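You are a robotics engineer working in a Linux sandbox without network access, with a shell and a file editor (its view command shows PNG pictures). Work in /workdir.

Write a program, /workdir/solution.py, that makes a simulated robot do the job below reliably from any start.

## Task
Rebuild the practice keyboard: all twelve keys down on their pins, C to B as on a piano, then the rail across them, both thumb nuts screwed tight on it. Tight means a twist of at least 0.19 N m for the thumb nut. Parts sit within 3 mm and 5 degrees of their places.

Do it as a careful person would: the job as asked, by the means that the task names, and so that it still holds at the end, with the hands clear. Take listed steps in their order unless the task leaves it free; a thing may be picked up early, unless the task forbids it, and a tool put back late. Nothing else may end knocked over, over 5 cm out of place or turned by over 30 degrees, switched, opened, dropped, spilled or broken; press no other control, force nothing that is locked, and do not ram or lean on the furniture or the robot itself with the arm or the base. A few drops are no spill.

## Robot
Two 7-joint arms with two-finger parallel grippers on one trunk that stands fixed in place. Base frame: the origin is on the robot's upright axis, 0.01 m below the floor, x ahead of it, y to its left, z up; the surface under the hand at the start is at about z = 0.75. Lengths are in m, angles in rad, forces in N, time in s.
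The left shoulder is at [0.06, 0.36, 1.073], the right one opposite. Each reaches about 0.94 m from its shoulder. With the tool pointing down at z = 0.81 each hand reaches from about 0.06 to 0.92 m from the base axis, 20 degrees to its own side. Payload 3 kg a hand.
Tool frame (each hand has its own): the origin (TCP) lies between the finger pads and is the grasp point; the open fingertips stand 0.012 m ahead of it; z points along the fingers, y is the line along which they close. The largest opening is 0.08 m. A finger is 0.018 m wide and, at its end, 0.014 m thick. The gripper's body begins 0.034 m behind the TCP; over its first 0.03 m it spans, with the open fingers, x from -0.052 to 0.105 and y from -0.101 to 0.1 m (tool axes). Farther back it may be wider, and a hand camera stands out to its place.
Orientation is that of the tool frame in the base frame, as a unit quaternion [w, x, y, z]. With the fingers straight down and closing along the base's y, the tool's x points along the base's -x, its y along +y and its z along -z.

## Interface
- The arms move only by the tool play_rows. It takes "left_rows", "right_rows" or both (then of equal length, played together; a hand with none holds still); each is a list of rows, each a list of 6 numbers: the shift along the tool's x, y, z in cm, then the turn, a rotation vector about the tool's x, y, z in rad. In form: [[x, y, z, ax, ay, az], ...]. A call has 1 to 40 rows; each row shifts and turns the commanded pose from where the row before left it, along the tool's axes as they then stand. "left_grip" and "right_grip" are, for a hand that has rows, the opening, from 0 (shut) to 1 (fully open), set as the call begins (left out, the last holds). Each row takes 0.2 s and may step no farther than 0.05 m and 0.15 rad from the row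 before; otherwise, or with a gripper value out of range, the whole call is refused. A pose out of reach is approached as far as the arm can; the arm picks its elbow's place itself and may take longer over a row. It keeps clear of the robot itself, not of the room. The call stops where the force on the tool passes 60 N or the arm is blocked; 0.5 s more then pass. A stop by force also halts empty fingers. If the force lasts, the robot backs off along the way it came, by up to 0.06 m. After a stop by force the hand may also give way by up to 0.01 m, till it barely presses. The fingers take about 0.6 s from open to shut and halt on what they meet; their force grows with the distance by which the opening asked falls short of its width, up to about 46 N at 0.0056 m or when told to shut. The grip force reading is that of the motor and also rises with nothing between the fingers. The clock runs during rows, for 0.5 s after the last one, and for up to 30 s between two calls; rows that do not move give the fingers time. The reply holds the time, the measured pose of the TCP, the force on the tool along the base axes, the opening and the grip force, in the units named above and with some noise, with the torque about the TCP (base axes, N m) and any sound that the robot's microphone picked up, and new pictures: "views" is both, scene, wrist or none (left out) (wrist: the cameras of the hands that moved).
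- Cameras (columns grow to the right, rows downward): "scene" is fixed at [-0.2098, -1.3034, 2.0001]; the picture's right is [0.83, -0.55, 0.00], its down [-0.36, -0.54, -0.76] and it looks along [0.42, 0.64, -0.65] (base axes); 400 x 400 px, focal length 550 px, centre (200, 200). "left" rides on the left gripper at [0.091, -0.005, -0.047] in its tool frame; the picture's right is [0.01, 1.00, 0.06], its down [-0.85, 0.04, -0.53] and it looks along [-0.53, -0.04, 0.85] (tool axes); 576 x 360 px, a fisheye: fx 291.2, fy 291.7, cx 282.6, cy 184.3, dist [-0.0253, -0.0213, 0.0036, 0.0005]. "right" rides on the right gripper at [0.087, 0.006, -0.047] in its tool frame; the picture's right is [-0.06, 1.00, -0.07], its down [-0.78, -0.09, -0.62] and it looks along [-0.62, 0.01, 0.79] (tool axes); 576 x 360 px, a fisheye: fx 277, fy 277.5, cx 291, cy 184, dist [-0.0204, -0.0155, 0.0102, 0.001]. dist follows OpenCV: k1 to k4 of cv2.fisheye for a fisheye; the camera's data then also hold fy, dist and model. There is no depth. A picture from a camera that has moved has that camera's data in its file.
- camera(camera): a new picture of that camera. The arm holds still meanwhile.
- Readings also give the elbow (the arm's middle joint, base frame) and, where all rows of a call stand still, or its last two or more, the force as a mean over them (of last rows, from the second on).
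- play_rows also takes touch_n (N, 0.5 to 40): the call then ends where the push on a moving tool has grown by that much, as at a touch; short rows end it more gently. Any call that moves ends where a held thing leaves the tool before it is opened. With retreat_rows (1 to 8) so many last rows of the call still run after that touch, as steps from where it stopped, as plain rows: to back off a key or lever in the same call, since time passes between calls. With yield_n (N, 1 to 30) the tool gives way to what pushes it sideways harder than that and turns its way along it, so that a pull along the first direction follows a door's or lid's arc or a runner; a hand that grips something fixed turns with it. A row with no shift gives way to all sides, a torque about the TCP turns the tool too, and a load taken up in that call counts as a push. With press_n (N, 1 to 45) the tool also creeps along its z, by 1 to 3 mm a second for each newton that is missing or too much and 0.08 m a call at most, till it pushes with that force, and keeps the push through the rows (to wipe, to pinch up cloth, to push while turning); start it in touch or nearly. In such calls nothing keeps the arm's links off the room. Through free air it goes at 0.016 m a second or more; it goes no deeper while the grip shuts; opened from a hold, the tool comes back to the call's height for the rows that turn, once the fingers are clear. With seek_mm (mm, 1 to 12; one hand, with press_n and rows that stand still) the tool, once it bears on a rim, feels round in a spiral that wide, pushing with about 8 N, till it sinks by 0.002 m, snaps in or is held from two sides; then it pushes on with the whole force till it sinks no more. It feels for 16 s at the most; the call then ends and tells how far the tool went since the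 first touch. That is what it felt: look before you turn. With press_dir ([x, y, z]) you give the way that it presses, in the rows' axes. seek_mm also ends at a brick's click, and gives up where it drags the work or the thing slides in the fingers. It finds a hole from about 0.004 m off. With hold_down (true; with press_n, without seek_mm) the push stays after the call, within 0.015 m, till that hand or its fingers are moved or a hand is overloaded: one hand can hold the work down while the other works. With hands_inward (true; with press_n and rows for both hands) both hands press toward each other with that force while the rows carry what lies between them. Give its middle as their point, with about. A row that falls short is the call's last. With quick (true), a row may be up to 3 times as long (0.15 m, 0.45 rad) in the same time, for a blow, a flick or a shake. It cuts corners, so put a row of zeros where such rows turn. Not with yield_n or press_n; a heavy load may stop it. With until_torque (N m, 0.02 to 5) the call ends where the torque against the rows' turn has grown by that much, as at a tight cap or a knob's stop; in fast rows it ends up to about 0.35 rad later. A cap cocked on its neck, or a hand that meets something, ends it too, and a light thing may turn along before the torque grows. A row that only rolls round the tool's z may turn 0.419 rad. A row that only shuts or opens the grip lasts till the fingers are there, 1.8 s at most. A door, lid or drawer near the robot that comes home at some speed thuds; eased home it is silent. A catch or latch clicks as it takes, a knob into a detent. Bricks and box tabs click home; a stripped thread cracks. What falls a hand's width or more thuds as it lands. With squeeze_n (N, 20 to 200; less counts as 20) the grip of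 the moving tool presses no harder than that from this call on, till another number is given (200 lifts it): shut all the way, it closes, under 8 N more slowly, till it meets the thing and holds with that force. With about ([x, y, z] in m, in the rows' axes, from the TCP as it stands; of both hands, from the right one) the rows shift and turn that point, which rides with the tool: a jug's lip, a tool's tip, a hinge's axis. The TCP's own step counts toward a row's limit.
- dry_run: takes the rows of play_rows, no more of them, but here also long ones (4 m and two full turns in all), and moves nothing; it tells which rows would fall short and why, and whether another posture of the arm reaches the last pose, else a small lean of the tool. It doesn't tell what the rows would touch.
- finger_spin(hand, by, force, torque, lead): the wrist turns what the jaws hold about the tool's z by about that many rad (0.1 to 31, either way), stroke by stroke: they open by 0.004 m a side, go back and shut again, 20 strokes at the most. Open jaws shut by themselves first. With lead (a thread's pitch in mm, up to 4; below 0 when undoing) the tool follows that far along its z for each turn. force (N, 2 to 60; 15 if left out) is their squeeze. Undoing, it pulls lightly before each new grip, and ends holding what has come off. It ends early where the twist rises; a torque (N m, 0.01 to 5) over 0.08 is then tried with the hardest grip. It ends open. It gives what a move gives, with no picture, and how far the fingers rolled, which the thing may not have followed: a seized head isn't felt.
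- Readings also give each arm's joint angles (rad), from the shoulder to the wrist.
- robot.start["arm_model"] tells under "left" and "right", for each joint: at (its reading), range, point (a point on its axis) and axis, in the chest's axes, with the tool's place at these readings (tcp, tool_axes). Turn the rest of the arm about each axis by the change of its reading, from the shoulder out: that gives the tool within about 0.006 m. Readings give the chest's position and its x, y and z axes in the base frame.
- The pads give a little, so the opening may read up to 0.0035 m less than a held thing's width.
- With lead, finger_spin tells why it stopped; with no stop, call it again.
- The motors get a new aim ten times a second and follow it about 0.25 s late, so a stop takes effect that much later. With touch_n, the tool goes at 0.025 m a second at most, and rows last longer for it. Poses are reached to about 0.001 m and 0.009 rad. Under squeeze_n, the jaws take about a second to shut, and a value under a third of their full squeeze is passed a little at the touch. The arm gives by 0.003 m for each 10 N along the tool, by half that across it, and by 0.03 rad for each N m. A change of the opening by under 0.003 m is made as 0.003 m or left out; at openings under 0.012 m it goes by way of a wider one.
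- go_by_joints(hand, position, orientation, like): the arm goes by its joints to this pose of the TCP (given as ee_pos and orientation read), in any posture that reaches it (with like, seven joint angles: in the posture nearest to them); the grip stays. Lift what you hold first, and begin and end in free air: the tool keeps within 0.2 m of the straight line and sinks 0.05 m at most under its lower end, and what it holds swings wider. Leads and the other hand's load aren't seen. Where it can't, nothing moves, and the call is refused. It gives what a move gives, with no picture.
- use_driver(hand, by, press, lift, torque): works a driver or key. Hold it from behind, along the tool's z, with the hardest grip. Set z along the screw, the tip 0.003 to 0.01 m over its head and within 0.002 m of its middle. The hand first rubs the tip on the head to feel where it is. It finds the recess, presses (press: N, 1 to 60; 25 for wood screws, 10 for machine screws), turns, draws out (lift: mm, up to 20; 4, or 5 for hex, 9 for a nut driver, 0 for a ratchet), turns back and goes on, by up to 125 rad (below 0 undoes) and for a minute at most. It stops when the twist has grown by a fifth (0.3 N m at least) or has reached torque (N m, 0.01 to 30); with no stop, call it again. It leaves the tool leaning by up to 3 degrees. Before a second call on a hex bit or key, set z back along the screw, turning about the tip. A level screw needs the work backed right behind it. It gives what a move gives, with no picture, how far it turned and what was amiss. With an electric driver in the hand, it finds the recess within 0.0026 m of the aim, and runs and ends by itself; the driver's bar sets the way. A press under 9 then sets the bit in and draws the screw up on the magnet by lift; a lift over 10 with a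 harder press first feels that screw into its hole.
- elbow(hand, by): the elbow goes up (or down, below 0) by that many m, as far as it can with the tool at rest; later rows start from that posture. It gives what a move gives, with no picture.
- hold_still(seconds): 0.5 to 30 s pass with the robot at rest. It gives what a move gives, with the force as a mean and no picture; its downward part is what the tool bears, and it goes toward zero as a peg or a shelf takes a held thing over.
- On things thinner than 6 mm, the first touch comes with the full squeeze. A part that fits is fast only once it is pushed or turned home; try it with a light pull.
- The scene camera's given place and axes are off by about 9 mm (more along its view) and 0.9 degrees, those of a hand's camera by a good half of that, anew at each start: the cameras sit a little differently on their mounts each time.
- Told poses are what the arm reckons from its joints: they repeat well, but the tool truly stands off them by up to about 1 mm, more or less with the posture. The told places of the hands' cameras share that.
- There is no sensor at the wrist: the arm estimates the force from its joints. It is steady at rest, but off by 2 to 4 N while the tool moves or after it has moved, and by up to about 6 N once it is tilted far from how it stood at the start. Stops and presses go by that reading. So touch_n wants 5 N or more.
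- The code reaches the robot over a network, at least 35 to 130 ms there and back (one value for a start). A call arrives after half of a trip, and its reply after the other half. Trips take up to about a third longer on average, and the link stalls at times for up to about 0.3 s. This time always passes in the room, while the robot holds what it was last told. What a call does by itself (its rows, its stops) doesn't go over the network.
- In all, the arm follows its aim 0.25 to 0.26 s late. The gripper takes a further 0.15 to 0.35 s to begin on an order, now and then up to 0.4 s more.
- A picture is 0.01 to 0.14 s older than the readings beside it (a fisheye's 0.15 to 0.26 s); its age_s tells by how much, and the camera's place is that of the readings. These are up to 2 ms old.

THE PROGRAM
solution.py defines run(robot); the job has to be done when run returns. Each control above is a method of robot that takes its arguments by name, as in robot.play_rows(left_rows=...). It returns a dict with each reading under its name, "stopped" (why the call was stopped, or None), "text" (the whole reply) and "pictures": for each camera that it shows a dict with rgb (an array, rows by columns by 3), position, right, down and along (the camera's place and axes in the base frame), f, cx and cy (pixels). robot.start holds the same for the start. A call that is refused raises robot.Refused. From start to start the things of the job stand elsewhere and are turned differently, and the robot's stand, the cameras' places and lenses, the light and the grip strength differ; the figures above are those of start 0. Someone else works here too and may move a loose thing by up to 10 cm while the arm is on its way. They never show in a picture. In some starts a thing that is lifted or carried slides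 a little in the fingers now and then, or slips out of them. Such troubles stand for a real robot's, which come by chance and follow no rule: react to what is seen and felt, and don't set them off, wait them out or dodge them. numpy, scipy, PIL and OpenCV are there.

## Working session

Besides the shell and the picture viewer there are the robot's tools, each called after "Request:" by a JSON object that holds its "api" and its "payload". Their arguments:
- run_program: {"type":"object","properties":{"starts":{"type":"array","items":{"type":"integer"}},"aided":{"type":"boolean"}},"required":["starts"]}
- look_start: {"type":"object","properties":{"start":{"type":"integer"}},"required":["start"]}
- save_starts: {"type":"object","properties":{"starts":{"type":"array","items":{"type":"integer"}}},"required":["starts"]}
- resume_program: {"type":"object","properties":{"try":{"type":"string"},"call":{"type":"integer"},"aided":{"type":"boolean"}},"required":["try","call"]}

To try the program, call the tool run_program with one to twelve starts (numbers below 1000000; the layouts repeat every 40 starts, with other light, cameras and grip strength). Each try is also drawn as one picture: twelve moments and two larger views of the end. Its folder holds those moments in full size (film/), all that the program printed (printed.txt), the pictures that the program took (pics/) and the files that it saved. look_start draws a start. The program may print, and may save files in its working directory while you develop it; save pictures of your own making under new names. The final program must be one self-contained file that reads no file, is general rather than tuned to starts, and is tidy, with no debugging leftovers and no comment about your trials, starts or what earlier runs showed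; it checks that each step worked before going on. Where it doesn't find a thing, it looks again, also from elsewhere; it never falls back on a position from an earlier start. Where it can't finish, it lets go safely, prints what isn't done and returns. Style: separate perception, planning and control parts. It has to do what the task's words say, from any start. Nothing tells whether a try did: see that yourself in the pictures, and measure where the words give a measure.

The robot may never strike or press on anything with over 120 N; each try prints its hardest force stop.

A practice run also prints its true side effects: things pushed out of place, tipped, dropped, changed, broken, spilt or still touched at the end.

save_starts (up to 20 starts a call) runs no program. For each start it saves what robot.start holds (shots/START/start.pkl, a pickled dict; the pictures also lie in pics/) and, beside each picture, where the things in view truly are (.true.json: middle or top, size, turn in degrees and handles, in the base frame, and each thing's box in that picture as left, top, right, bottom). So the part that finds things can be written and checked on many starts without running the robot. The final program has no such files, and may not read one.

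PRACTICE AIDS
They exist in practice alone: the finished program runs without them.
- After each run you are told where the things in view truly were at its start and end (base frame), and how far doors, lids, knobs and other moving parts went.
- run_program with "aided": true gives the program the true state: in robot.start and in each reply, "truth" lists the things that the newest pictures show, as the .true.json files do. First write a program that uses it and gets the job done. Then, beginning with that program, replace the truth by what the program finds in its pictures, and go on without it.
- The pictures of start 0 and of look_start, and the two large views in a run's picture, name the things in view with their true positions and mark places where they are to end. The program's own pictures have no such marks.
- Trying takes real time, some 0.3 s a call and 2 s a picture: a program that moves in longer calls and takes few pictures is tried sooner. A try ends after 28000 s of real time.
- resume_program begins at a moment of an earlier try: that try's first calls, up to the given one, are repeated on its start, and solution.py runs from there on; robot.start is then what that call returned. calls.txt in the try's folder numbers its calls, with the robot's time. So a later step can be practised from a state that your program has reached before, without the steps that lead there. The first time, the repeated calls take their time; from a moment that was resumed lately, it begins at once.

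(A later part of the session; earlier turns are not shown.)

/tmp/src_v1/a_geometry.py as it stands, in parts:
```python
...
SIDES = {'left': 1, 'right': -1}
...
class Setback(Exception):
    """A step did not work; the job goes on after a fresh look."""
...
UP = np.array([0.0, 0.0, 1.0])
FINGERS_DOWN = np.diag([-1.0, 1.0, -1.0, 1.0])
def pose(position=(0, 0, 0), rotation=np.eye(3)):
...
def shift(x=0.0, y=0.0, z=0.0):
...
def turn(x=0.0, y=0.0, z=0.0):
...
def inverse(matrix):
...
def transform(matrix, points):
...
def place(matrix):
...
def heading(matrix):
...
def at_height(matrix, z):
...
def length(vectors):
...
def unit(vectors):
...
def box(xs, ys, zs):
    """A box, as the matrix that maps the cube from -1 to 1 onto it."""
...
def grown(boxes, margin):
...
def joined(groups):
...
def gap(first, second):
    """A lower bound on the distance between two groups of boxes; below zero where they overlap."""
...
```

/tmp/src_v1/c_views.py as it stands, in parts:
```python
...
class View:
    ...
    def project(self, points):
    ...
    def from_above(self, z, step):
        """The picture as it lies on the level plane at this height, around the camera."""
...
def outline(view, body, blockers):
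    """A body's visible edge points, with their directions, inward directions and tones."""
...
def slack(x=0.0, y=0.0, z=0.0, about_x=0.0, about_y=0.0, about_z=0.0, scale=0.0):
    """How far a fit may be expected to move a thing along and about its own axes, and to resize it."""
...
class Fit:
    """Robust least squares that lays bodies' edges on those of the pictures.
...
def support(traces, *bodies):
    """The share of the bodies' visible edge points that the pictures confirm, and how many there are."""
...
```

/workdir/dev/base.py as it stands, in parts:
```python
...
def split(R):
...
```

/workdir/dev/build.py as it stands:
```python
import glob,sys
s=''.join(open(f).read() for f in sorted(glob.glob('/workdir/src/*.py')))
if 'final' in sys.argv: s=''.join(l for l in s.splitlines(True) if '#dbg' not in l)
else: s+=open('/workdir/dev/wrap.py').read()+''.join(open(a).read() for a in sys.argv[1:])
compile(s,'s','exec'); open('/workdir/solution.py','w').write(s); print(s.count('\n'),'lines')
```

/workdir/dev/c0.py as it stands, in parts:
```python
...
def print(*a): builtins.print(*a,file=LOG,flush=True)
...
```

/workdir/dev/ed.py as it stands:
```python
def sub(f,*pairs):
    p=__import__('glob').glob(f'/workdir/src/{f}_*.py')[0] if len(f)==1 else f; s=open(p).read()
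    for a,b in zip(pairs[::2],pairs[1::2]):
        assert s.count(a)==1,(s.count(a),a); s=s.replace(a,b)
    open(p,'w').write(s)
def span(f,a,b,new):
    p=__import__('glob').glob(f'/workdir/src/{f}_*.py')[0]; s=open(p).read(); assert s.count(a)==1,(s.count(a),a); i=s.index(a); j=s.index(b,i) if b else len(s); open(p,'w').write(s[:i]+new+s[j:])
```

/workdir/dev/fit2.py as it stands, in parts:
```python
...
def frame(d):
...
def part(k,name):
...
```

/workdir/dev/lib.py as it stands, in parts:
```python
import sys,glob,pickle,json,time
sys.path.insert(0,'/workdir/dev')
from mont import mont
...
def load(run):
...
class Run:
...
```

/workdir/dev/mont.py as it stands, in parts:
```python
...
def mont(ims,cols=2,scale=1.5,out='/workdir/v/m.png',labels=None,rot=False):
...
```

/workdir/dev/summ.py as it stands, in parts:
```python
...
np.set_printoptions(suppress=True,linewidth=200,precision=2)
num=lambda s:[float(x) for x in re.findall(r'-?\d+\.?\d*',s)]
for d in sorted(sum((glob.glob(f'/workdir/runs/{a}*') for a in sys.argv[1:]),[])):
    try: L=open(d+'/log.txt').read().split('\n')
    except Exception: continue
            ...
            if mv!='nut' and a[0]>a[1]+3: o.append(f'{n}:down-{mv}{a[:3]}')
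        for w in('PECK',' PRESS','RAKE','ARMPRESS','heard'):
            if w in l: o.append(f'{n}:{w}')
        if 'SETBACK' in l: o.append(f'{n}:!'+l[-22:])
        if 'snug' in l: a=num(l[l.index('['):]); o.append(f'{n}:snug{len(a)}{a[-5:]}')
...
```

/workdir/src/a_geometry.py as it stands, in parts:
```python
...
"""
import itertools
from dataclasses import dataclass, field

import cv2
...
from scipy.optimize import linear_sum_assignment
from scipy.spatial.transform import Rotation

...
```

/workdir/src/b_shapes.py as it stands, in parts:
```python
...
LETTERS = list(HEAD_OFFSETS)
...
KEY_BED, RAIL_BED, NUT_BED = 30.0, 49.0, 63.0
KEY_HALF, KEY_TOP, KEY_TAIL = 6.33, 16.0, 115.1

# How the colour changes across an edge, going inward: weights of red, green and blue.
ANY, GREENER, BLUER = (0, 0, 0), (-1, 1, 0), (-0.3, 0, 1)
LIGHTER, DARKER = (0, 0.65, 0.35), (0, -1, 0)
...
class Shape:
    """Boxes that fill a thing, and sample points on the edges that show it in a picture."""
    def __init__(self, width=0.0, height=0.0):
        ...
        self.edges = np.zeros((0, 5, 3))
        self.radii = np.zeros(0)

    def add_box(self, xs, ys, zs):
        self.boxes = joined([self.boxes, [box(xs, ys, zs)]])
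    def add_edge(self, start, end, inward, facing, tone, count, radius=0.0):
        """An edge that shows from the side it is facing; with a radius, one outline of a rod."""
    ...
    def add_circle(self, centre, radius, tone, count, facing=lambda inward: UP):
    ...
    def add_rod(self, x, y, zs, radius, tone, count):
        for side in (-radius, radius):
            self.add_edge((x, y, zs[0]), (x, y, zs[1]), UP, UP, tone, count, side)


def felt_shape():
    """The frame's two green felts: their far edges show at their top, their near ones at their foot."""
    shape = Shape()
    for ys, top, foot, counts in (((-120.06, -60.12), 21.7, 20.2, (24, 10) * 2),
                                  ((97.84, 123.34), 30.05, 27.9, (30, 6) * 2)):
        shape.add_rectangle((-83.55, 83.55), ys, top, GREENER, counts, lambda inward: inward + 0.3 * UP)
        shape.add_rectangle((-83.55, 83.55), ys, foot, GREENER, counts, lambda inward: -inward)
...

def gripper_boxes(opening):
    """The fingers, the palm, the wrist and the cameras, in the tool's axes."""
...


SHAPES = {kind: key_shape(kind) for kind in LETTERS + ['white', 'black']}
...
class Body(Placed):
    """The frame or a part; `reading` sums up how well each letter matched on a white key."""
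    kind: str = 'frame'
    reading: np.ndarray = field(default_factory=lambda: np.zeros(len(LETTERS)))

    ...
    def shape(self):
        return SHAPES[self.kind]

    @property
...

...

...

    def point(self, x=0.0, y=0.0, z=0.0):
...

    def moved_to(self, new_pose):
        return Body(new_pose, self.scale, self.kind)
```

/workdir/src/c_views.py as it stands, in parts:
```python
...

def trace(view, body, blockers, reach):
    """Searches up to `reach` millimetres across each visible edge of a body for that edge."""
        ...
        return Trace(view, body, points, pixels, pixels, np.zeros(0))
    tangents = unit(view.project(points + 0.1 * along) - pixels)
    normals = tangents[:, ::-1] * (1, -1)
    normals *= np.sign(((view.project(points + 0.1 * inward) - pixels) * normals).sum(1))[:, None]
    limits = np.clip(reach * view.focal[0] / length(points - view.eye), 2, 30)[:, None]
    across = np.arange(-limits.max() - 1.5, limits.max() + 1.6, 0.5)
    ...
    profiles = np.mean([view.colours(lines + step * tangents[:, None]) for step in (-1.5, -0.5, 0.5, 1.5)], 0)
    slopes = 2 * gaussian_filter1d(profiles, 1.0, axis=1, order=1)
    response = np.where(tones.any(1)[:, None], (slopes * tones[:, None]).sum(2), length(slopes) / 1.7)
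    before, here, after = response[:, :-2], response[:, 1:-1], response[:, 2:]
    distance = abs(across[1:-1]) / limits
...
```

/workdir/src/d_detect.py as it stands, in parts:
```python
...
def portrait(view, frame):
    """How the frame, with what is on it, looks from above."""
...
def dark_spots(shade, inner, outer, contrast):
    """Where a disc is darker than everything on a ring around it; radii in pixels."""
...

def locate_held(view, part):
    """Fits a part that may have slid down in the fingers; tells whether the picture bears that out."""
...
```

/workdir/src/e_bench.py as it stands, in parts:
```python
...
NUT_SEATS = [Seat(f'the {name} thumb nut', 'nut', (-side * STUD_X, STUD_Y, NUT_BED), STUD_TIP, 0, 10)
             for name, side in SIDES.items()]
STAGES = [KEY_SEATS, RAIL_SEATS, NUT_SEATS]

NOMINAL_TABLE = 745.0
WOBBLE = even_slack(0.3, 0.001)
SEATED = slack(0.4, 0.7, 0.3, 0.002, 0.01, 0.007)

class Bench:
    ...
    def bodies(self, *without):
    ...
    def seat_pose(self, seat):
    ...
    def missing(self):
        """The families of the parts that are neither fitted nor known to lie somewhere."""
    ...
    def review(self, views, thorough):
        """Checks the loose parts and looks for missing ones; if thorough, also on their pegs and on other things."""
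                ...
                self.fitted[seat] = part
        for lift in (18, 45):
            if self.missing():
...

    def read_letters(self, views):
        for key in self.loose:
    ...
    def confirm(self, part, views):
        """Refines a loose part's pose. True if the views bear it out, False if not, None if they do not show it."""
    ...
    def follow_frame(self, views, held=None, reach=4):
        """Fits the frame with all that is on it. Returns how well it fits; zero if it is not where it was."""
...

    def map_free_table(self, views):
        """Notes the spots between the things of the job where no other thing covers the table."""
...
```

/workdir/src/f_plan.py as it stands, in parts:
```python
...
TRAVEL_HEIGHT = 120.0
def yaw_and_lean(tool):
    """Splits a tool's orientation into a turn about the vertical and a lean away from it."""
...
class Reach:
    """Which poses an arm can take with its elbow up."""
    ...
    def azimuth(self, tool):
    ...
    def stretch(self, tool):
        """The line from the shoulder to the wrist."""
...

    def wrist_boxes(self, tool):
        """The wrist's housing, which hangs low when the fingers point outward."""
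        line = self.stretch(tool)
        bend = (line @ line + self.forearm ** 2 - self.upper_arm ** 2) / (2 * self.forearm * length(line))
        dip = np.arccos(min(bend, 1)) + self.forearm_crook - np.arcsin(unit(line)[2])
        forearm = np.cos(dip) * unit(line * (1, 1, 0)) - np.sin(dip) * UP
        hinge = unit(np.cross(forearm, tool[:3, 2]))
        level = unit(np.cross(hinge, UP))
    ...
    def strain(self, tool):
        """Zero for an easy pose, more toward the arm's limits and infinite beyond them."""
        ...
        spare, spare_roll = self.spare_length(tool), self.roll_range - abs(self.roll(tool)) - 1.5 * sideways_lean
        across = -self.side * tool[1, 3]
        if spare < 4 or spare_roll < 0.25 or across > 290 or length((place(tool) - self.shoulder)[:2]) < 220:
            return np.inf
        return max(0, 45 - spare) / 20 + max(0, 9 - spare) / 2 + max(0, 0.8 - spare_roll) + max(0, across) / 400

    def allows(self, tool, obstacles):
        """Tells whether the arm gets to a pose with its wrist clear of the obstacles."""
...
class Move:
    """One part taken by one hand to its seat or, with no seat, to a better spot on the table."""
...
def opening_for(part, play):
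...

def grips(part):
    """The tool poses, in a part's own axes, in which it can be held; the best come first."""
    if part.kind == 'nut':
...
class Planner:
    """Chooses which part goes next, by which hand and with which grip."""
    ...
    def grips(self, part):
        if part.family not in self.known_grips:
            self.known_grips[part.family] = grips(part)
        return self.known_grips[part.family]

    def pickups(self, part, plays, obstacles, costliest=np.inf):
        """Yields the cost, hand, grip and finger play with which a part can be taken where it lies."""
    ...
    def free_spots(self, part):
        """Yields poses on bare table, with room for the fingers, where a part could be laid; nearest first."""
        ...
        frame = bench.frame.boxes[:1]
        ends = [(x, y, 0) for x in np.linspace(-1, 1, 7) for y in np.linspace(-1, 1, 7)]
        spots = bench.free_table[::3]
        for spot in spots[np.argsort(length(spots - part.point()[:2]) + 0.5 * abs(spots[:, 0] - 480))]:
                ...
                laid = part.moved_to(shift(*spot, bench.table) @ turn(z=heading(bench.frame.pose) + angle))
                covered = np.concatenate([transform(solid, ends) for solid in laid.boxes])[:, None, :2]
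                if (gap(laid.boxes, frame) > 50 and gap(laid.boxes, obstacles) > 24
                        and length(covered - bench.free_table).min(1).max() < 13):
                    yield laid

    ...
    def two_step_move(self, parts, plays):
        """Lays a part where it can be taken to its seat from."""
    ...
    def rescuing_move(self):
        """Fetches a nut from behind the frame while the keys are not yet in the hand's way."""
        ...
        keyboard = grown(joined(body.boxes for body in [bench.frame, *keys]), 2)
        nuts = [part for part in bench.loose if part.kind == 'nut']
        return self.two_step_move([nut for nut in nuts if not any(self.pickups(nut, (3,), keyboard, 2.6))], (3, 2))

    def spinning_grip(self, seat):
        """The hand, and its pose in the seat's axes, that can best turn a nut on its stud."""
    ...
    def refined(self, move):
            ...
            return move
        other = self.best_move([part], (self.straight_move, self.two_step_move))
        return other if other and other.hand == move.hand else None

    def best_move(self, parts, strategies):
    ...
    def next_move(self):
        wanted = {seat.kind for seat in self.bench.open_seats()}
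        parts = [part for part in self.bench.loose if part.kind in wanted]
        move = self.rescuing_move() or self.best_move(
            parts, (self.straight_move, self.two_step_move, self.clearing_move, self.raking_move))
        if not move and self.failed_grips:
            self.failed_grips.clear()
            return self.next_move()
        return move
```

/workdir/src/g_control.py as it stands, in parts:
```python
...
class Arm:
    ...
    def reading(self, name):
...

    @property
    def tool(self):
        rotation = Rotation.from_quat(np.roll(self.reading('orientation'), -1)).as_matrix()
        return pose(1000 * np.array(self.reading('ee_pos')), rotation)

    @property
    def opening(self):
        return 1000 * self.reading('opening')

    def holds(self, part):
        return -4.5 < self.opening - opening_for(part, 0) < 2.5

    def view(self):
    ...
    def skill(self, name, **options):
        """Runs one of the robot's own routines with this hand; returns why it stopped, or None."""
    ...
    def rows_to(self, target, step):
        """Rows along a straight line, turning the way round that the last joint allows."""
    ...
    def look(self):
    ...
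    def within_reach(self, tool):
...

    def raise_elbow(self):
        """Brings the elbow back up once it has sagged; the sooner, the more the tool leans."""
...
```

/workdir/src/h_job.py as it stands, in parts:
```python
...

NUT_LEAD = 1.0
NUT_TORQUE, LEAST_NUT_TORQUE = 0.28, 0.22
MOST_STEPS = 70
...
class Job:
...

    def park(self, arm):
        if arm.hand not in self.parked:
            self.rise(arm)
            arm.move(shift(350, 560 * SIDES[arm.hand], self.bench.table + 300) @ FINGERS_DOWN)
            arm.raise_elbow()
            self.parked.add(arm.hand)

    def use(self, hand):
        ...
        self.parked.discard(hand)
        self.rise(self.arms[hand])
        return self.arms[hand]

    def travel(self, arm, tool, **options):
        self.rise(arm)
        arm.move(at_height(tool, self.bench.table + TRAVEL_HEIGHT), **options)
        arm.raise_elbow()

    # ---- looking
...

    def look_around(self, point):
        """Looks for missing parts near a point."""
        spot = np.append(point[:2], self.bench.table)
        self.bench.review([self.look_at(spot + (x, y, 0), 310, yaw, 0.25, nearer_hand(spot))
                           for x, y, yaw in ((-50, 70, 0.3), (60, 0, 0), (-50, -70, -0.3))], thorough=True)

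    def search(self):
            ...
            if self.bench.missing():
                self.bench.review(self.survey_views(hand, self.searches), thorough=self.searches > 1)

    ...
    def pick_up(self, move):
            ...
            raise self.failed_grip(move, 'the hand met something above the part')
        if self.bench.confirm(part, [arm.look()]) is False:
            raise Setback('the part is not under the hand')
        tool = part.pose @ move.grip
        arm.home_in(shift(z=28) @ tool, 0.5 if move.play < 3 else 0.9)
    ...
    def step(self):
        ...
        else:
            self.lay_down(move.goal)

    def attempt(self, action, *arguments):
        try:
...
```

View /workdir/v/m.png

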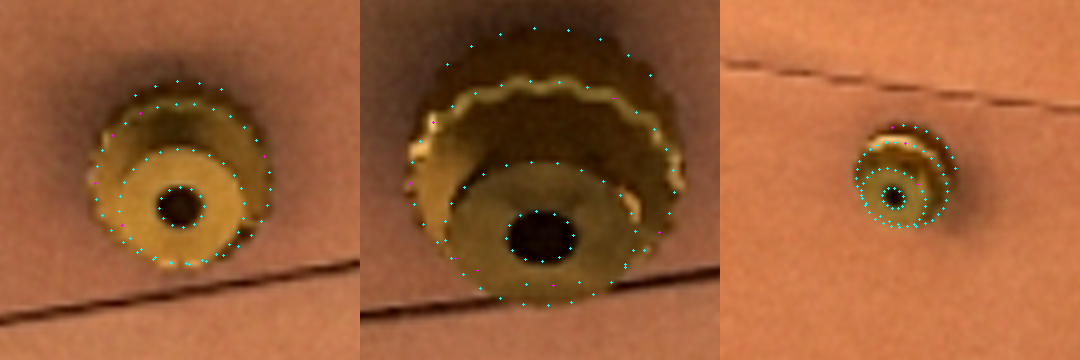

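```bash
cd /workdir && cp -r src /tmp/src_021 && cat > /tmp/e.py <<'EOF'
import sys; sys.path.insert(0,'/workdir/dev')
from ed import *
sub('a',"import itertools\n","import functools\nimport itertools\n")
sub('b',
'''            self.add_edge((x, y, zs[0]), (x, y, zs[1]), UP, UP, tone, count, side)
''','''            self.add_edge((x, y, zs[0]), (x, y, zs[1]), UP, UP, tone, count, side)

    def tip_over(self, motion):
        """Moves the shape, and then lowers it till it rests on the level of its origin."""
        self.upright = shift(z=-transform(motion, self.edges[:, 0])[:, 2].min()) @ motion
        self.boxes = self.upright @ self.boxes
        self.edges = self.edges @ motion[:3, :3].T
        self.edges[:, 0] += place(self.upright)
''',
'''        self.radii = np.zeros(0)
''','''        self.radii = np.zeros(0)
        self.upright = pose()
''',
'''KEY_HALF, KEY_TOP, KEY_TAIL = 6.33, 16.0, 115.1
''','''KEY_HALF, KEY_TOP, KEY_TAIL = 6.33, 16.0, 115.1
NUT_HEAD = 11.3
''',
'''def gripper_boxes(opening):''','''@functools.cache
def tumbled_nut_shape(roll):
    """A nut that lies rolled about y, with its origin under the middle of its knurled head."""
    shape = Shape(25.3)
    for radius, zs in ((12.3, (6.7, 16)), (8.6, (0, 6.7))):
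        spoke = box((-radius, radius), (-radius / 3, radius / 3), zs)
        shape.boxes = joined([shape.boxes, [turn(z=angle) @ spoke for angle in np.arange(4) * np.pi / 4]])
        shape.add_rod(0, 0, zs, radius, ANY, 4)
    for z, radius, face in ((16, 12.3, UP), (6.7, 12.3, -UP), (0, 8.6, -UP)):
        shape.add_circle((0, 0, z), radius, ANY, 24, lambda inward: face)
        shape.add_circle((0, 0, z), radius, ANY, 16, lambda inward: -inward)
    for z, face in ((16, UP), (0, -UP)):
        shape.add_circle((0, 0, z), 3.0, DARKER, 12, lambda inward: face)
    shape.tip_over(turn(y=roll) @ shift(z=-NUT_HEAD))
    return shape


def gripper_boxes(opening):''',
'''    """The frame or a part; `reading` sums up how well each letter matched on a white key."""
    kind: str = 'frame'
''','''    """The frame or a part. `roll` tells how far from upright it has tumbled; `reading` sums up how well
    each letter matched on a white key."""
    kind: str = 'frame'
    roll: float = 0.0
''',
"        return SHAPES[self.kind]\n","        return tumbled_nut_shape(self.roll) if self.roll else SHAPES[self.kind]\n",
"Body(new_pose, self.scale, self.kind)","Body(new_pose, self.scale, self.kind, self.roll)")
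sub('d',
'''def locate_held(view, part):''','''def brassy_spots(views, z):
    """Where, on a surface at this height, two or more pictures show a small brassy thing."""
    sightings = []
    for view in views:
        colours, points, valid = view.from_above(z + NUT_HEAD, 1.0)
        red, green, blue = np.log(np.maximum(colours, 0) + 8).transpose(2, 0, 1)
        sightings.append(points[valid & (red > green - 0.1) & dark_spots(red + blue - 2 * green, 12, 21, 0.15)])
    sightings = np.concatenate(sightings) - NUT_HEAD * UP
    groups = {tuple(np.nonzero(length(sightings - spot) < 10)[0]) for spot in sightings}
    return [sightings[list(group)].mean(0) for group in sorted(groups, key=len, reverse=True) if len(group) > 1]


def nut_as_it_lies(views, spot, scale, freedom, known):
    """The nut at a spot, on the side that close pictures bear out best; None if there is none."""
    fits = []
    for roll, yaw in [(0, 0), (np.pi, 0), *itertools.product((1.03, np.pi / 2), np.arange(12) * np.pi / 6)]:
        nut = Body(shift(*spot) @ turn(z=yaw), scale, 'nut', roll)
        share, count = support(Fit(views, [nut], {nut: freedom}, known).run(7, 4, 2, 1), nut)
        fits.append((share * (count > 40), nut))
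    share, nut = max(fits, key=lambda fit: fit[0])
    log('  lies', spot, place(nut.pose), nut.roll, heading(nut.pose), np.array([max(s for s, n in fits if n.roll == r) for r in (0, 1.03, np.pi / 2, np.pi)]))  #dbg
    return nut if share > 0.7 else None


def locate_held(view, part):''')
sub('e',
'''    def read_letters(self, views):''','''    def nut_suspects(self, views, trusted):
        """Forgets the nuts that are not trusted; returns the spots where missing nuts may lie."""
        spots = [part.point() for part in self.loose if part.kind == 'nut' and part not in trusted]
        self.loose = [part for part in self.loose if part.kind != 'nut' or part in trusted]
        if 'nut' in self.missing():
            spots += [spot for lift in (0, *PERCHES) for spot in brassy_spots(views, self.table + lift)[:4]]
        taken = [body.point() for body in self.bodies() if body.kind == 'nut']
        return [spot for k, spot in enumerate(spots)
                if all(length((spot - other)[:2]) > 18 for other in taken + spots[:k])]

    def find_nut(self, spot, views):
        """Adds the nut that close pictures show at a spot, on the table or else on other things."""
        for z, play in ((self.table, 0.5), (spot[2], 10)):
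            freedom = slack(6, 6, play, about_z=0.3)
            nut = nut_as_it_lies(views, np.append(spot[:2], z), self.frame.scale, freedom, self.bodies())
            if nut:
                self.loose.append(nut)
                return

    def read_letters(self, views):''',
"for lift in (18, 45):","for lift in PERCHES:",
"NOMINAL_TABLE = 745.0\n","NOMINAL_TABLE = 745.0\nPERCHES = (18, 45)\n",
'''    def map_free_table(self, views):''','''    def bare_under(self, boxes):
        """Tells whether the table under these boxes is free of things that are not of the job."""
        grid = [(x, y, 0) for x in np.linspace(-1, 1, 7) for y in np.linspace(-1, 1, 7)]
        covered = np.concatenate([transform(solid, grid) for solid in boxes])[:, None, :2]
        return length(covered - self.free_table).min(1).max() < 13

    def map_free_table(self, views):''')
sub('f',
'''    def wrist_boxes(self, tool):
        """The wrist's housing, which hangs low when the fingers point outward."""
        line = self.stretch(tool)
        bend = (line @ line + self.forearm ** 2 - self.upper_arm ** 2) / (2 * self.forearm * length(line))
        dip = np.arccos(min(bend, 1)) + self.forearm_crook - np.arcsin(unit(line)[2])
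        forearm = np.cos(dip) * unit(line * (1, 1, 0)) - np.sin(dip) * UP
''','''    def forearm_line(self, tool):
        """The level direction of the forearm, and how far it dips below that."""
        line = self.stretch(tool)
        bend = (line @ line + self.forearm ** 2 - self.upper_arm ** 2) / (2 * self.forearm * length(line))
        return unit(line * (1, 1, 0)), np.arccos(min(bend, 1)) + self.forearm_crook - np.arcsin(unit(line)[2])

    def wrist_bend(self, tool):
        """How much more the fingers dip than the forearm."""
        outward, dip = self.forearm_line(tool)
        return np.arctan2(-tool[2, 2], tool[:3, 2] @ outward) - dip

    def wrist_boxes(self, tool):
        """The wrist's housing, which hangs low when the fingers point outward."""
        outward, dip = self.forearm_line(tool)
        forearm = np.cos(dip) * outward - np.sin(dip) * UP
''',
'''        across = -self.side * tool[1, 3]
        if spare < 4 or spare_roll < 0.25 or across > 290 or length((place(tool) - self.shoulder)[:2]) < 220:
            return np.inf
        return max(0, 45 - spare) / 20 + max(0, 9 - spare) / 2 + max(0, 0.8 - spare_roll) + max(0, across) / 400
''','''        across, radius = -self.side * tool[1, 3], length((place(tool) - self.shoulder)[:2])
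        if spare < 4 or spare_roll < 0.25 or across > 290 or radius < 220 or self.wrist_bend(tool) < -0.3:
            return np.inf
        return np.maximum([(45 - spare) / 20, (9 - spare) / 2, 0.8 - spare_roll, across / 400,
                           4 * (0.15 - self.wrist_bend(tool))], 0).sum()
''',
'''def grips(part):
''','''def clears_level(tool, z):
    return gap(tool @ gripper_boxes(30), np.array([box((-2000, 2000), (-2000, 2000), (z - 500, z))])) > 0.3


def tumbled_nut_grips(nut):
    """Grips across the head of a nut that does not stand on its collar."""
    head = transform(nut.shape.upright, (0, 0, NUT_HEAD)) * nut.scale
    yaws = np.arange(0, 2 * np.pi, np.pi / 8 if nut.roll == np.pi else np.pi)
    options = [(2 * abs(tilt) - depth / 8, shift(*head) @ turn(z=yaw) @ turn(y=tilt) @ shift(z=12 - depth) @ FINGERS_DOWN)
               for yaw, tilt, depth in itertools.product(yaws, (0, -0.2, 0.2, -0.38, 0.38, 0.6, 0.88), (2, -1, -5))]
    return sorted((option for option in options if clears_level(option[1], 0)), key=lambda option: option[0])


def grips(part):
''',
'''        if part.family not in self.known_grips:
            self.known_grips[part.family] = grips(part)
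        return self.known_grips[part.family]
''','''        key = part.family, part.roll
        if key not in self.known_grips:
            self.known_grips[key] = tumbled_nut_grips(part) if part.roll else grips(part)
        return self.known_grips[key]
''',
'''        ends = [(x, y, 0) for x in np.linspace(-1, 1, 7) for y in np.linspace(-1, 1, 7)]
''','',
'''                covered = np.concatenate([transform(solid, ends) for solid in laid.boxes])[:, None, :2]
                if (gap(laid.boxes, frame) > 50 and gap(laid.boxes, obstacles) > 24
                        and length(covered - bench.free_table).min(1).max() < 13):
''','''                if gap(laid.boxes, frame) > 50 and gap(laid.boxes, obstacles) > 24 and bench.bare_under(laid.boxes):
''',
"if part.kind == 'nut']\n        return self.two_step_move(","if part.kind == 'nut' and not part.roll]\n        return self.two_step_move(",
'''    def spinning_grip(self, seat):''','''    def tippings(self, nut, plays):
        """Yields ways to take a tumbled nut and set it down at the origin, so that it falls on toward its
        collar or, at a higher cost, lies as before."""
        for cost, hand, grip, play in self.pickups(nut, plays, self.bench.obstacles(nut)):
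            for tilt in (0.88, 0.65, -0.15, -0.38, np.arcsin(grip[2, 0])):
                tipped = turn(y=tilt) @ FINGERS_DOWN @ inverse(grip)
                tipped = shift(z=-transform(tipped, nut.shape.edges[:, 0] * nut.scale)[:, 2].min()) @ tipped
                roll = np.arccos(np.clip((tipped @ nut.shape.upright)[2, 2], -1, 1))
                falls = roll < 0.55 or roll < nut.roll - 1.2
                if (falls or abs(roll - nut.roll) < 0.01) and clears_level(tipped @ grip, 0):
                    yield Move(hand, nut, grip, play, tipped, None, cost + 3 * roll + 10 * (not falls))

    def righting_move(self, nuts, plays):
        """Tips a tumbled nut toward upright, on a spot with room for the leaning hand."""
        for nut in nuts:
            obstacles = self.bench.obstacles(nut)
            spots = list(itertools.islice(self.free_spots(nut), 0, 600, 6))
            moves = sorted(self.tippings(nut, plays), key=lambda move: move.cost)
            for move, laid, yaw in itertools.product(moves[:2] + moves[2::9], spots, np.arange(8) * 3 * np.pi / 4):
                reach, goal = self.reaches[move.hand], shift(*laid.point()) @ turn(z=yaw) @ move.goal
                tool = goal @ move.grip
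                hand = tool @ gripper_boxes(opening_for(nut, 5))
                if (reach.strain(tool) < 0.3 and reach.allows(tool, obstacles) and gap(hand, obstacles) > 15
                        and self.bench.bare_under(hand[:7])):
                    return replace(move, goal=goal)
        return None

    def spinning_grip(self, seat):''',
'''        other = self.best_move([part], (self.straight_move, self.two_step_move))
''','''        other = not part.roll and self.best_move([part], (self.straight_move, self.two_step_move))
''',
'''        parts = [part for part in self.bench.loose if part.kind in wanted]
        move = self.rescuing_move() or self.best_move(
            parts, (self.straight_move, self.two_step_move, self.clearing_move, self.raking_move))
''','''        parts = [part for part in self.bench.loose if part.kind in wanted]
        move = (self.rescuing_move()
                or self.best_move([part for part in parts if not part.roll],
                                  (self.straight_move, self.two_step_move, self.clearing_move, self.raking_move))
                or self.best_move([part for part in parts if part.roll], (self.righting_move,)))
''')
sub('a',"dataclass, field\n","dataclass, field, replace\n")
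sub('g','''    def raise_elbow(self):''','''    @property
    def twisted(self):
        """Tells whether the upper arm has swung round, which leaves the shoulder little room."""
        return abs(self.reading('joint angles')[2]) > 1.3

    def untwist(self):
        """Goes by the joints to the usual posture for the pose that the tool has."""
        roll = self.reach.roll_sign * (self.reach.roll(self.tool) + self.reach.roll_middle)
        self.skill('go_by_joints', position=self.reading('ee_pos'), orientation=self.reading('orientation'),
                   like=[float(angle) for angle in (self.reach.azimuth(self.tool), 0.3, 0, 1.9, 0, 1, roll)])

    def raise_elbow(self):''')
sub('h',
'''            arm.move(shift(350, 560 * SIDES[arm.hand], self.bench.table + 300) @ FINGERS_DOWN)
            arm.raise_elbow()
''','''            self.mind_posture(arm)
            arm.move(shift(560, 590 * SIDES[arm.hand], self.bench.table + REST_HEIGHT) @ FINGERS_DOWN)
            self.mind_posture(arm)
''',
'''    def park(self, arm):''','''    def mind_posture(self, arm):
        """Keeps an arm's elbow up and its shoulder the usual way round."""
        if arm.twisted:
            here = arm.aim
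            arm.move(arm.within_reach(at_height(here, self.bench.table + REST_HEIGHT)))
            log('UNTWIST', arm.reading('joint angles'))  #dbg
            arm.untwist()
            log('  ->', arm.reading('joint angles'))  #dbg
            arm.move(here)
        arm.raise_elbow()

    def park(self, arm):''',
'''        self.rise(self.arms[hand])
''','''        self.rise(self.arms[hand])
        self.mind_posture(self.arms[hand])
''',
'''TRAVEL_HEIGHT), **options)
        arm.raise_elbow()
''','''TRAVEL_HEIGHT), **options)
        self.mind_posture(arm, max(0.5 - length(yaw_and_lean(tool)[1]), 0.15))
''',
"def mind_posture(self, arm):","def mind_posture(self, arm, sag=0.5):",
"            arm.move(here)\n        arm.raise_elbow()","            arm.move(here)\n        arm.raise_elbow(sag)",
"NUT_LEAD = 1.0\n","REST_HEIGHT = 290.0\nNUT_LEAD = 1.0\n",
'''    def look_around(self, point):''','''    def take_stock(self, views, thorough):
        """Brings the bench up to date, with close looks at nuts that turn up: they may lie on any side."""
        bench, trusted = self.bench, list(self.bench.loose)
        bench.review(views, thorough)
        for spot in bench.nut_suspects(views, trusted):
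            if 'nut' in bench.missing():
                bench.find_nut(spot, [self.look_at(spot, 170, yaw, 0.45) for yaw in (-1.0, 0, 1.0)])

    def look_around(self, point):''',
'''        self.bench.review([self.look_at(spot + (x, y, 0), 310, yaw, 0.25, nearer_hand(spot))
                           for''','''        self.take_stock([self.look_at(spot + (x, y, 0), 310, yaw, 0.25, nearer_hand(spot))
                         for''',
"self.bench.review(self.survey_views(","self.take_stock(self.survey_views(",
'''        if self.bench.confirm(part, [arm.look()]) is False:
''','''        if self.bench.confirm(part, [arm.look()]) is False:
            self.bench.loose.remove(part)
''',
'''        else:
            self.lay_down(move.goal)
''','''        elif move.part.roll:
            self.lay_down(move.goal)
            bench.loose.remove(move.part)
            self.look_around(place(move.goal))
        else:
            self.lay_down(move.goal)
''')
span('g','    def raise_elbow(self):',None,'''    def raise_elbow(self, sag):
        """Brings the elbow back up if it has swung down by more than this."""
        if abs(self.reading('joint angles')[2]) > sag:
            self.skill('elbow', by=0.15)


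''')
EOF
python /tmp/e.py && cat > dev/resume.py <<'EOF'


def _restore(job, run, n):
    st = pickle.load(open(f'/workdir/runs/{run}/ov.pkl', 'rb'))[1] if False else _STATE
EOF
cat > dev/mkresume.py <<'EOF'
"""python dev/mkresume.py RUN LOOKCALL [tight seats...] -> /tmp/resume.py, to be passed to build.py"""
import sys,pickle,base64
st=pickle.load(open(f'/workdir/runs/{sys.argv[1]}/ov.pkl','rb'))[1]; n=max(k for k in st if k<=int(sys.argv[2])); s=st[n]
s['start']={k:v for k,v in pickle.load(open(f'/workdir/runs/{sys.argv[1]}/rec.pkl','rb'))[0][2].items()}
open('/tmp/resume.py','w').write(f'''
import base64
_S = pickle.loads(base64.b64decode({base64.b64encode(pickle.dumps(s))!r}))
_init = Job.__init__
def _resumed(job, robot):
    now = robot.start; robot.start = _S['start']
    for p in robot.start['pictures'].values(): p['rgb'] = np.zeros((360, 576, 3))
    _init(job, robot); b = job.bench
    for h, a in job.arms.items(): a.reply = now; a.aim = a.tool; a.mount.pose = _S['mounts'][h]
    b.table = _S['table']; b.frame = Body(*_S['frame']); k = b.frame.scale; b.free_table = _S['free']
    b.loose = [Body(p, k, kd, reading=1.0 * (np.array(LETTERS) == kd)) for kd, p in _S['loose']]
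    b.fitted = {{x: Body(b.seat_pose(x), k, x.kind) for g in STAGES for x in g if x.name in _S['fitted']}}
    job.tight = set(NUT_SEATS) & set(b.fitted)
    v = job.look_at(b.frame.point(0, -10, 46), 240, 1.5, 0.45, 'right'); b.follow_frame([v]); b.likeness = portrait(v, b.frame)
    _prepare(job)
Job.__init__ = _resumed
'''); print(n,[k for k,_ in s['loose']])
EOF
rm dev/resume.py; python dev/mkresume.py 021_start180 458; cat > /tmp/prep.py <<'EOF'
def _prepare(job):
    job.work_spot = job.bench.loose.pop().point(); job.setbacks = 1
EOF
python dev/build.py /tmp/resume.py /tmp/prep.py; cat > /tmp/a.py <<'EOF'
exec(open('/workdir/dev/lib.py').read())
log=print
r=Run('021_start180'); b=r.bench(470); V=[r.view(n) for n in (466,468,470)]
t=time.time(); S=b.nut_suspects(V,[]); print(S,time.time()-t)
b.find_nut(S[0],[r.view(472),r.view(468)]); print(time.time()-t)
P=Planner(b,{h:Reach(r.R[0][2],h) for h in SIDES}); n=b.loose[0]
for roll,p,yaw in [(np.pi,n.point(),0)]+[(ro,(x,-250,b.table),y) for ro in (1.03,np.pi/2) for x in (520,830) for y in (0,1.5,3.1)]:
    n.roll=roll; n.pose=shift(*p)@turn(z=yaw); t=time.time(); m=P.next_move()
    print(round(roll,2),p[0],yaw,m and (m.hand,round(float(np.arcsin(m.grip[2,0])),2),place(m.grip),place(m.goal),np.r_[yaw_and_lean(m.goal@m.grip)],round(float(np.arccos((m.goal@n.shape.upright)[2,2])),2)),round(time.time()-t,1))
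EOF
python /tmp/a.py; sed -n 461,464p runs/021_start180/calls.txt | cut -c1-100
```

```text
458 ['nut']
1952 lines
[array([ 833.95, -126.71,  746.92])] 0.48967671394348145
  lies [ 833.95 -126.71  746.92] [ 832.88 -125.6   746.66] 1.5707963267948966 2.168926915441866 [0.71 0.74 0.75 0.66]
0.9568445682525635
3.14 832.8760468868536 0 ('right', -0.38, array([-3.41, -3.41, 16.96]), array([ 720.21, -263.24,  759.11]), array([ 1.57, -0.88,  0.  ,  0.  ]), 1.88) 9.5
1.03 520 0 ('right', 0.0, array([ 0.  ,  0.  , 23.73]), array([ 491.92, -248.56,  751.14]), array([-0.  ,  0.  ,  0.88, -0.  ]), 0.15) 8.1
1.03 520 1.5 ('left', -0.2, array([ 1.99, -0.  , 23.53]), array([460.4 , 291.44, 752.65]), array([-0.  , -0.  ,  0.88,  0.  ]), 0.05) 8.4
1.03 520 3.1 ('right', 0.0, array([ 0.  ,  0.  , 23.73]), array([ 491.92, -248.56,  751.14]), array([-0.  ,  0.  ,  0.88, -0.  ]), 0.15) 8.5
1.03 830 0 ('right', 0.2, array([-1.99,  0.  , 23.53]), array([ 705.21, -264.9 ,  750.37]), array([ 1.57, -0.88,  0.  ,  0.  ]), 0.35) 8.1
1.03 830 1.5 ('right', 0.0, array([ 0.  ,  0.  , 23.73]), array([ 705.21, -266.85,  751.14]), array([ 1.57, -0.88,  0.  ,  0.  ]), 0.15) 8.6
1.03 830 3.1 ('right', -0.2, array([ 1.99, -0.  , 23.53]), array([ 705.21, -268.38,  752.65]), array([ 1.57, -0.88,  0.  ,  0.  ]), 0.05) 8.3
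1.57 520 0 ('right', -0.38, array([ 3.71, -0.  , 22.09]), array([ 490.32, -248.56,  756.94]), array([ 0.  , -0.  ,  0.88,  0.  ]), 0.31) 8.7
1.57 520 1.5 ('left', -0.38, array([ 3.71, -0.  , 22.09]), array([445.32, 291.44, 756.94]), array([ 0.  , -0.  ,  0.88,  0.  ]), 0.31) 8.7
1.57 520 3.1 ('left', -0.38, array([ 3.71, -0.  , 22.09]), array([445.32, 291.44, 756.94]), array([ 0.  , -0.  ,  0.88,  0.  ]), 0.31) 8.7
1.57 830 0 ('right', -0.2, array([-1.99,  0.  , 22.6 ]), array([ 812.2 , -248.56,  746.92]), array([ 0. ,  0. , -0.2,  0. ]), 1.57) 8.8
1.57 830 1.5 ('right', 0.0, array([ 0. ,  0. , 22.8]), array([ 810.21, -248.56,  746.92]), array([ 0.,  0., -0.,  0.]), 1.57) 8.7
1.57 830 3.1 ('right', -0.38, array([ 3.71, -0.  , 22.09]), array([ 705.21, -268.46,  756.94]), array([ 1.57, -0.88,  0.  ,  0.  ]), 0.31) 8.5
461 930.9 s play_rows
462 933.1 s play_rows
463 936.5 s play_rows
464 937.3 s play_rows
```

```bash
cd /workdir && cat > /tmp/e.py <<'EOF'
import sys; sys.path.insert(0,'/workdir/dev')
from ed import *
sub('a',"from scipy.spatial.transform","from scipy.spatial import KDTree\nfrom scipy.spatial.transform")
sub('e','''for solid in boxes])[:, None, :2]
        return length(covered - self.free_table).min(1).max() < 13''','''for solid in boxes])[:, :2]
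        return KDTree(self.free_table).query(covered)[0].max() < 13''')
sub('f',"spots = list(itertools.islice(self.free_spots(nut), 0, 600, 6))","nearby = nut.moved_to(shift(520, *nut.point()[1:]))\n            spots = list(itertools.islice(self.free_spots(nearby), 0, 400, 4))")
sub('c','''def trace(view, body, blockers, reach):''','''def edge_axes(view, points, along, inward):
    """The directions in a picture along edges and inward across them."""
    pixels = view.project(points)
    tangents = unit(view.project(points + 0.1 * along) - pixels)
    normals = tangents[:, ::-1] * (1, -1)
    return tangents, normals * np.sign(((view.project(points + 0.1 * inward) - pixels) * normals).sum(1))[:, None]


def edge_response(slopes, tones):
    """How well rows of colour changes agree with the tone that each row's edge should have."""
    return np.where(tones.any(1)[:, None], (slopes * tones[:, None]).sum(2), length(slopes) / 1.7)


def slide_onto_edges(views, body, offsets):
    """Moves a body by the offset that lays its edges best on those of the pictures; returns how well, up to 1."""
    scores = [np.zeros((10, len(offsets)))]
    for view in views:
        points, along, inward, tones = outline(view, body, grown(body.boxes, -0.4))
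        if len(points):
            pixels, normals = view.project(points[:, None] + offsets), edge_axes(view, points, along, inward)[1][:, None]
            inner, outer = (np.log(np.maximum(view.colours(pixels + side * normals), 0) + 20) for side in (0.8, -0.8))
            scores.append(np.tanh(edge_response(inner - outer, tones) / 0.2))
    scores = np.concatenate(scores).mean(0)
    body.pose = shift(*offsets[scores.argmax()]) @ body.pose
    return scores.max()


def trace(view, body, blockers, reach):''',
'''    tangents = unit(view.project(points + 0.1 * along) - pixels)
    normals = tangents[:, ::-1] * (1, -1)
    normals *= np.sign(((view.project(points + 0.1 * inward) - pixels) * normals).sum(1))[:, None]
''','''    tangents, normals = edge_axes(view, points, along, inward)
''',
'''    slopes = 2 * gaussian_filter1d(profiles, 1.0, axis=1, order=1)
    response = np.where(tones.any(1)[:, None], (slopes * tones[:, None]).sum(2), length(slopes) / 1.7)
''','''    response = edge_response(2 * gaussian_filter1d(profiles, 1.0, axis=1, order=1), tones)
''')
span('d','def nut_as_it_lies(','def locate_held(','''def nut_as_it_lies(views, spot, scale, height_play, known):
    """The nut near a spot, on the side that close pictures bear out best; None if there is none."""
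    offsets = np.array(list(itertools.product(range(-8, 9), range(-8, 9), range(-height_play, height_play + 1, 3))))
    nuts = [Body(shift(*spot) @ turn(z=yaw), scale, 'nut', roll)
            for roll, yaw in [(0, 0), (np.pi, 0), *itertools.product((1.03, np.pi / 2), np.arange(24) * np.pi / 12)]]
    scores = [slide_onto_edges(views, nut, offsets) for nut in nuts]
    nut = nuts[np.argmax(scores)]
    share, count = support(Fit(views, [nut], {nut: slack(2, 2, 0.5, about_z=0.2)}, known).run(1.5, 1), nut)
    log('  lies', spot, place(nut.pose), round(nut.roll, 2), round(heading(nut.pose), 2), round(share, 2), count, np.array([max(s for s, n in zip(scores, nuts) if n.roll == r) for r in (0, 1.03, np.pi / 2, np.pi)]))  #dbg
    return nut if share > 0.7 and count > 40 else None


''')
sub('e','''        for z, play in ((self.table, 0.5), (spot[2], 10)):
            freedom = slack(6, 6, play, about_z=0.3)
            nut = nut_as_it_lies(views, np.append(spot[:2], z), self.frame.scale, freedom, self.bodies())
''','''        for z, height_play in ((self.table, 0), (spot[2], 15)):
            nut = nut_as_it_lies(views, np.append(spot[:2], z), self.frame.scale, height_play, self.bodies())
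''')
EOF
python /tmp/e.py && python /tmp/a.py | cut -c1-190 | sed -n '1,4p;14,16p'; python dev/build.py /tmp/resume.py /tmp/prep.py
```

```text
[array([ 833.95, -126.71,  746.92])] 0.5065243244171143
  lies [ 833.95 -126.71  746.92] [ 837.2  -126.87  746.99] 3.14 0.01 0.97 146 [0.59 0.61 0.58 0.75]
0.7998354434967041
3.14 837.1980615401018 0 ('right', -0.38, array([-3.41, -3.41, 16.96]), array([ 510.53, -218.56,  759.11]), array([ 0.  ,  0.  ,  0.88, -0.  ]), 1.88) 0.5
1.57 830 0 ('right', -0.2, array([-1.99,  0.  , 22.6 ]), array([ 508.22, -248.56,  746.92]), array([ 3.14,  0.  ,  0.2 , -0.  ]), 1.57) 0.3
1.57 830 1.5 ('right', 0.0, array([ 0. ,  0. , 22.8]), array([ 510.21, -248.56,  746.92]), array([ 0.,  0., -0.,  0.]), 1.57) 0.3
1.57 830 3.1 ('right', -0.38, array([ 3.71, -0.  , 22.09]), array([ 490.32, -248.56,  756.94]), array([ 0.  , -0.  ,  0.88,  0.  ]), 0.31) 0.3
1977 lines
```

Request:
{"api": "resume_program", "payload": {"try": "021_start180", "call": 463}}

```text
start 180: the program ran to its end; ended at 1261 s after 102 calls; force stops 0; side effects: none; picture: runs/022_start180/film.png
truly, at the start (base frame, m): practice keyboard frame middle [0.588, 0.024, 0.786], turned -89.0 degrees; white c key middle [0.559, 0.321, 0.754], turned -79.0 degrees; black key middle [0.556, -0.143, 0.76], turned -83.0 degrees; white d key middle [0.636, -0.351, 0.754], turned -91.0 degrees; black key middle [0.551, 0.213, 0.76], turned -81.0 degrees; white e key middle [0.574, 0.426, 0.754], turned 90.0 degrees; white f key middle [0.597, -0.178, 0.754], turned -85.0 degrees; black key middle [0.474, 0.534, 0.76], turned 113.0 degrees; white g key middle [0.541, 0.262, 0.754], turned -82.0 degrees; black key middle [0.709, -0.463, 0.76], turned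 -80.0 degrees; white a key middle [0.584, 0.173, 0.754], turned 94.0 degrees; black key middle [0.623, -0.4, 0.76], turned -83.0 degrees; white b key middle [0.655, -0.271, 0.754], turned -85.0 degrees; key rail middle [0.474, 0.371, 0.753], turned -171.0 degrees; thumb nut middle [0.792, 0.093, 0.754], turned -31.0 degrees; thumb nut middle [0.832, -0.069, 0.754], turned 92.0 degrees
truly, at the end (base frame, m): practice keyboard frame middle [0.585, 0.024, 0.786], turned -88.0 degrees; white c key middle [0.585, 0.099, 0.786], turned -88.0 degrees; black key middle [0.611, 0.016, 0.791], turned -88.0 degrees; white d key middle [0.586, 0.073, 0.786], turned -88.0 degrees; black key middle [0.611, 0.059, 0.791], turned -88.0 degrees; white e key middle [0.587, 0.049, 0.786], turned -88.0 degrees; white f key middle [0.587, 0.024, 0.786], turned -88.0 degrees; black key middle [0.609, 0.089, 0.791], turned -88.0 degrees; white g key middle [0.588, 0.0, 0.786], turned -88.0 degrees; black key middle [0.612, -0.04, 0.791], turned -88.0 degrees; white a key middle [0.589, -0.025, 0.786], turned -89.0 degrees; black key middle [0.612, -0.012, 0.791], turned -88.0 degrees; white b key middle [0.589, -0.049, 0.786], turned -88.0 degrees; key rail middle [0.582, 0.024, 0.804], turned 92.0 degrees; thumb nut middle [0.579, 0.125, 0.82], turned 92.0 degrees; thumb nut middle [0.585, -0.077, 0.82], turned 105.0 degrees
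The keyboard is rebuilt.
```

```bash
cd /workdir && cut -c1-190 runs/022_start180/log.txt | head -32; cat > dev/nuts.py <<'EOF'
exec(open('/workdir/dev/lib.py').read())
import re
r=Run(sys.argv[1]); ims=[]
for l in open(glob.glob(f'/workdir/runs/{sys.argv[1]}')[0]+'/log.txt'):
    if ' lies ' in l:
        n=int(l.split()[0]); p=np.array([float(x) for x in re.findall(r'-?\d+\.?\d*',l[l.index('['):])[3:6]])+(0,0,10)
        for k in [k for k in sorted(r.ST) if k<=n][-3:]:
            v=r.view(k); c=v.project(p[None])[0].astype(int); h=36
            im=cv2.copyMakeBorder(v.image,h,h,h,h,0)[c[1]:c[1]+2*h,c[0]:c[0]+2*h]; ims.append(cv2.resize(im,None,fx=2.5,fy=2.5,interpolation=cv2.INTER_CUBIC).clip(0,255).astype(np.uint8))
mont(ims,6,1)
EOF
ls runs/022_start180/pics | head -3; ls runs/022_start180/pics | wc -l; python dev/nuts.py 022_start180
```

```text
  3  941   frame [  0.95 916.     0.82  49.  ] [-0.15 -0.01 -0.34] [-0.52 -1.03 -9.46]
  5  942   frame [  0.95 915.     0.82  49.  ] [-0.01 -0.03 -0.35] [-0.53 -1.01 -0.04]
 11  950   found 0 nut [ 835.27 -126.93  746.92] 0.82
 18  961   lies [ 835.27 -126.93  746.92] [ 837.1  -126.87  746.97] 3.14 0.02 0.94 248 [0.5  0.53 0.52 0.75]
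 18  961 MOVE right nut None [-3.41 -3.41 16.96] [ 0.79  0.27 -0.27  0.  ] 5 7.3
 20  964   follow nut 0.92 83 [-0.14 -0.08 -0.01]
 23  970   follow nut 0.93 84 [-1.41 -0.47  0.67]
 23  970   home 0 [0.5  0.49 0.57] [ 1.37 -2.48  3.67]
 38  995   found 0 nut [ 543.32 -212.64  746.92] 0.93
 44 1006   lies [ 543.32 -212.64  746.92] [ 543.76 -212.87  746.71] 0 0.01 0.94 108 [0.76 0.52 0.48 0.42]
 44 1006 MOVE right nut the right thumb nut [ 0.    0.   15.64] [ 0.  0. -0.  0.] 5 1.0
 46 1010   follow nut 1.0 36 [-0.26  0.16 -0.04]
 49 1015   follow nut 0.86 36 [ 0.35 -0.24 -0.18]
 49 1015   home 0 [-0.25  0.35  0.25] [-2.01  1.99  0.48]
 55 1025   held [1.   0.58 0.5  0.47 0.5 ] [0.51 0.44 0.36] [ 3.58 11.81 -0.07]
 55 1025   frame [  0.94 442.     0.92  49.  ] [-0.62 -0.19  0.31] [-0.35 -0.32 -1.73]
 59 1029   home 3 [0.01 0.31 0.22] [-4.78 -3.77 -4.13]
 60 1030     > play_rows ["stopped in row 4 (right hand): the force on the tool changed by as much as was asked; the commanded pose now lies on the row's line, as far along as the tool got"]
 60 1030   down 7.9 of 0.0 tips 14.6 [-0.4  -0.14] 
 65 1036   frame [  0.94 943.     0.76  51.  ] [ 0.58  0.11 -0.35] [-0.58 -1.2   2.66]
 65 1036   height the right thumb nut [ 0.56 -0.56  0.87  7.85  0.9   8.07  0.63 11.48]
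 67 1038   frame [  0.88 553.     0.76  45.  ] [-0.56 -0.02  0.38] [-0.57 -0.1  -2.49]
 72 1044   home 3 [-0.69 -0.31 -0.29] [-1.35 -4.26 -1.24]
 72 1044   height the right thumb nut [ 0.53 -1.09  0.84  7.94  0.93  8.25]
 73 1112   spin None [-0.59 -0.81 13.61] 19.199
 76 1118   frame [  0.86 402.     0.87  38.  ] [ 0.28 -0.55  0.21] [-0.28 -0.45 -3.82]
 77 1119   home 0 [-0.06  0.29  0.11] [2.79 2.87 0.6 ]
 77 1119   height the right thumb nut [0.92 4.76 0.96 4.84]
 78 1188   spin None [ 0.64 -0.21 13.21] 19.199
 81 1194   frame [  0.92 395.     0.82  38.  ] [0.07 0.22 0.25] [-0.52 -0.91 -1.97]
 86 1198   home 3 [ 0.01 -0.75  0.11] [ 1.43 -1.4   4.29]
 86 1198   height the right thumb nut [0.94 1.41 0.92 1.46]
519_right.json
519_right.png
521_right.json
50Traceback (most recent call last):
  File "/workdir/dev/nuts.py", line 6, in <module>
    n=int(l.split()[0]); p=np.array([float(x) for x in re.findall(r'-?\d+\.?\d*',l[l.index('['):])[3:6]])+(0,0,10)
                           ~~~~~~~~~~~~~~~~~~~~~~~~~~~~~~~~~~~~~~~~~~~~~~~~~~~~~~~~~~~~~~~~~~~~~~~~~~~~~~^~~~~~~~~
ValueError: operands could not be broadcast together with shapes (0,) (3,) 
```

```bash
cd /workdir && sed -i "s/if ' lies ' in l/if '  lies [' in l/" dev/nuts.py && cat > dev/drops.py <<'EOF'


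# ---- practice only: lets parts fall on purpose, to exercise the recovery
_rng = np.random.default_rng(5); _dropped = {}; _thread = Job.thread_on
def _dropping(job, move):
    arm = job.held.arm; n = _dropped.get(move.seat.name, 0)
    if n < (3 if move.part.kind == 'nut' else 1):
        _dropped[move.seat.name] = n + 1
        rows = arm.rows_to(at_height(job.held.tool_for(move.goal), job.bench.table + TRAVEL_HEIGHT), 40.0)
        arm.play(rows[:int(_rng.integers(1, 4))], opening_for(move.part, 2.5)); log('DROP', move.part.kind, job.held.carried().point())
        job.work_spot, job.held = job.held.carried().point(), None; job.setbacks = 0
        raise Setback('')
    _thread(job, move)
Job.thread_on = _dropping
_print = print
def print(*a, **k):
    if k or a[0] != 'Setback:': _print(*a, **k)
MOST_STEPS = 100
EOF
sed -i "s/for w in('PECK',' PRESS','RAKE','ARMPRESS','heard'):/for w in('PECK',' PRESS','RAKE','ARMPRESS','UNTWIST'):/; s/if 'SETBACK' in l: o/if '  lies [' in l: o.append(f'{n}:lies'+l[l.index(']',l.index(']')+1)+1:])\n        if re.search('found [14]',l): o.append(f'{n}:perch'+l.split()[3]+l.split()[4])\n        if 'SETBACK' in l and len(l)>19: o/" dev/summ.py; python dev/build.py dev/drops.py
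```

```text
1977 lines
```

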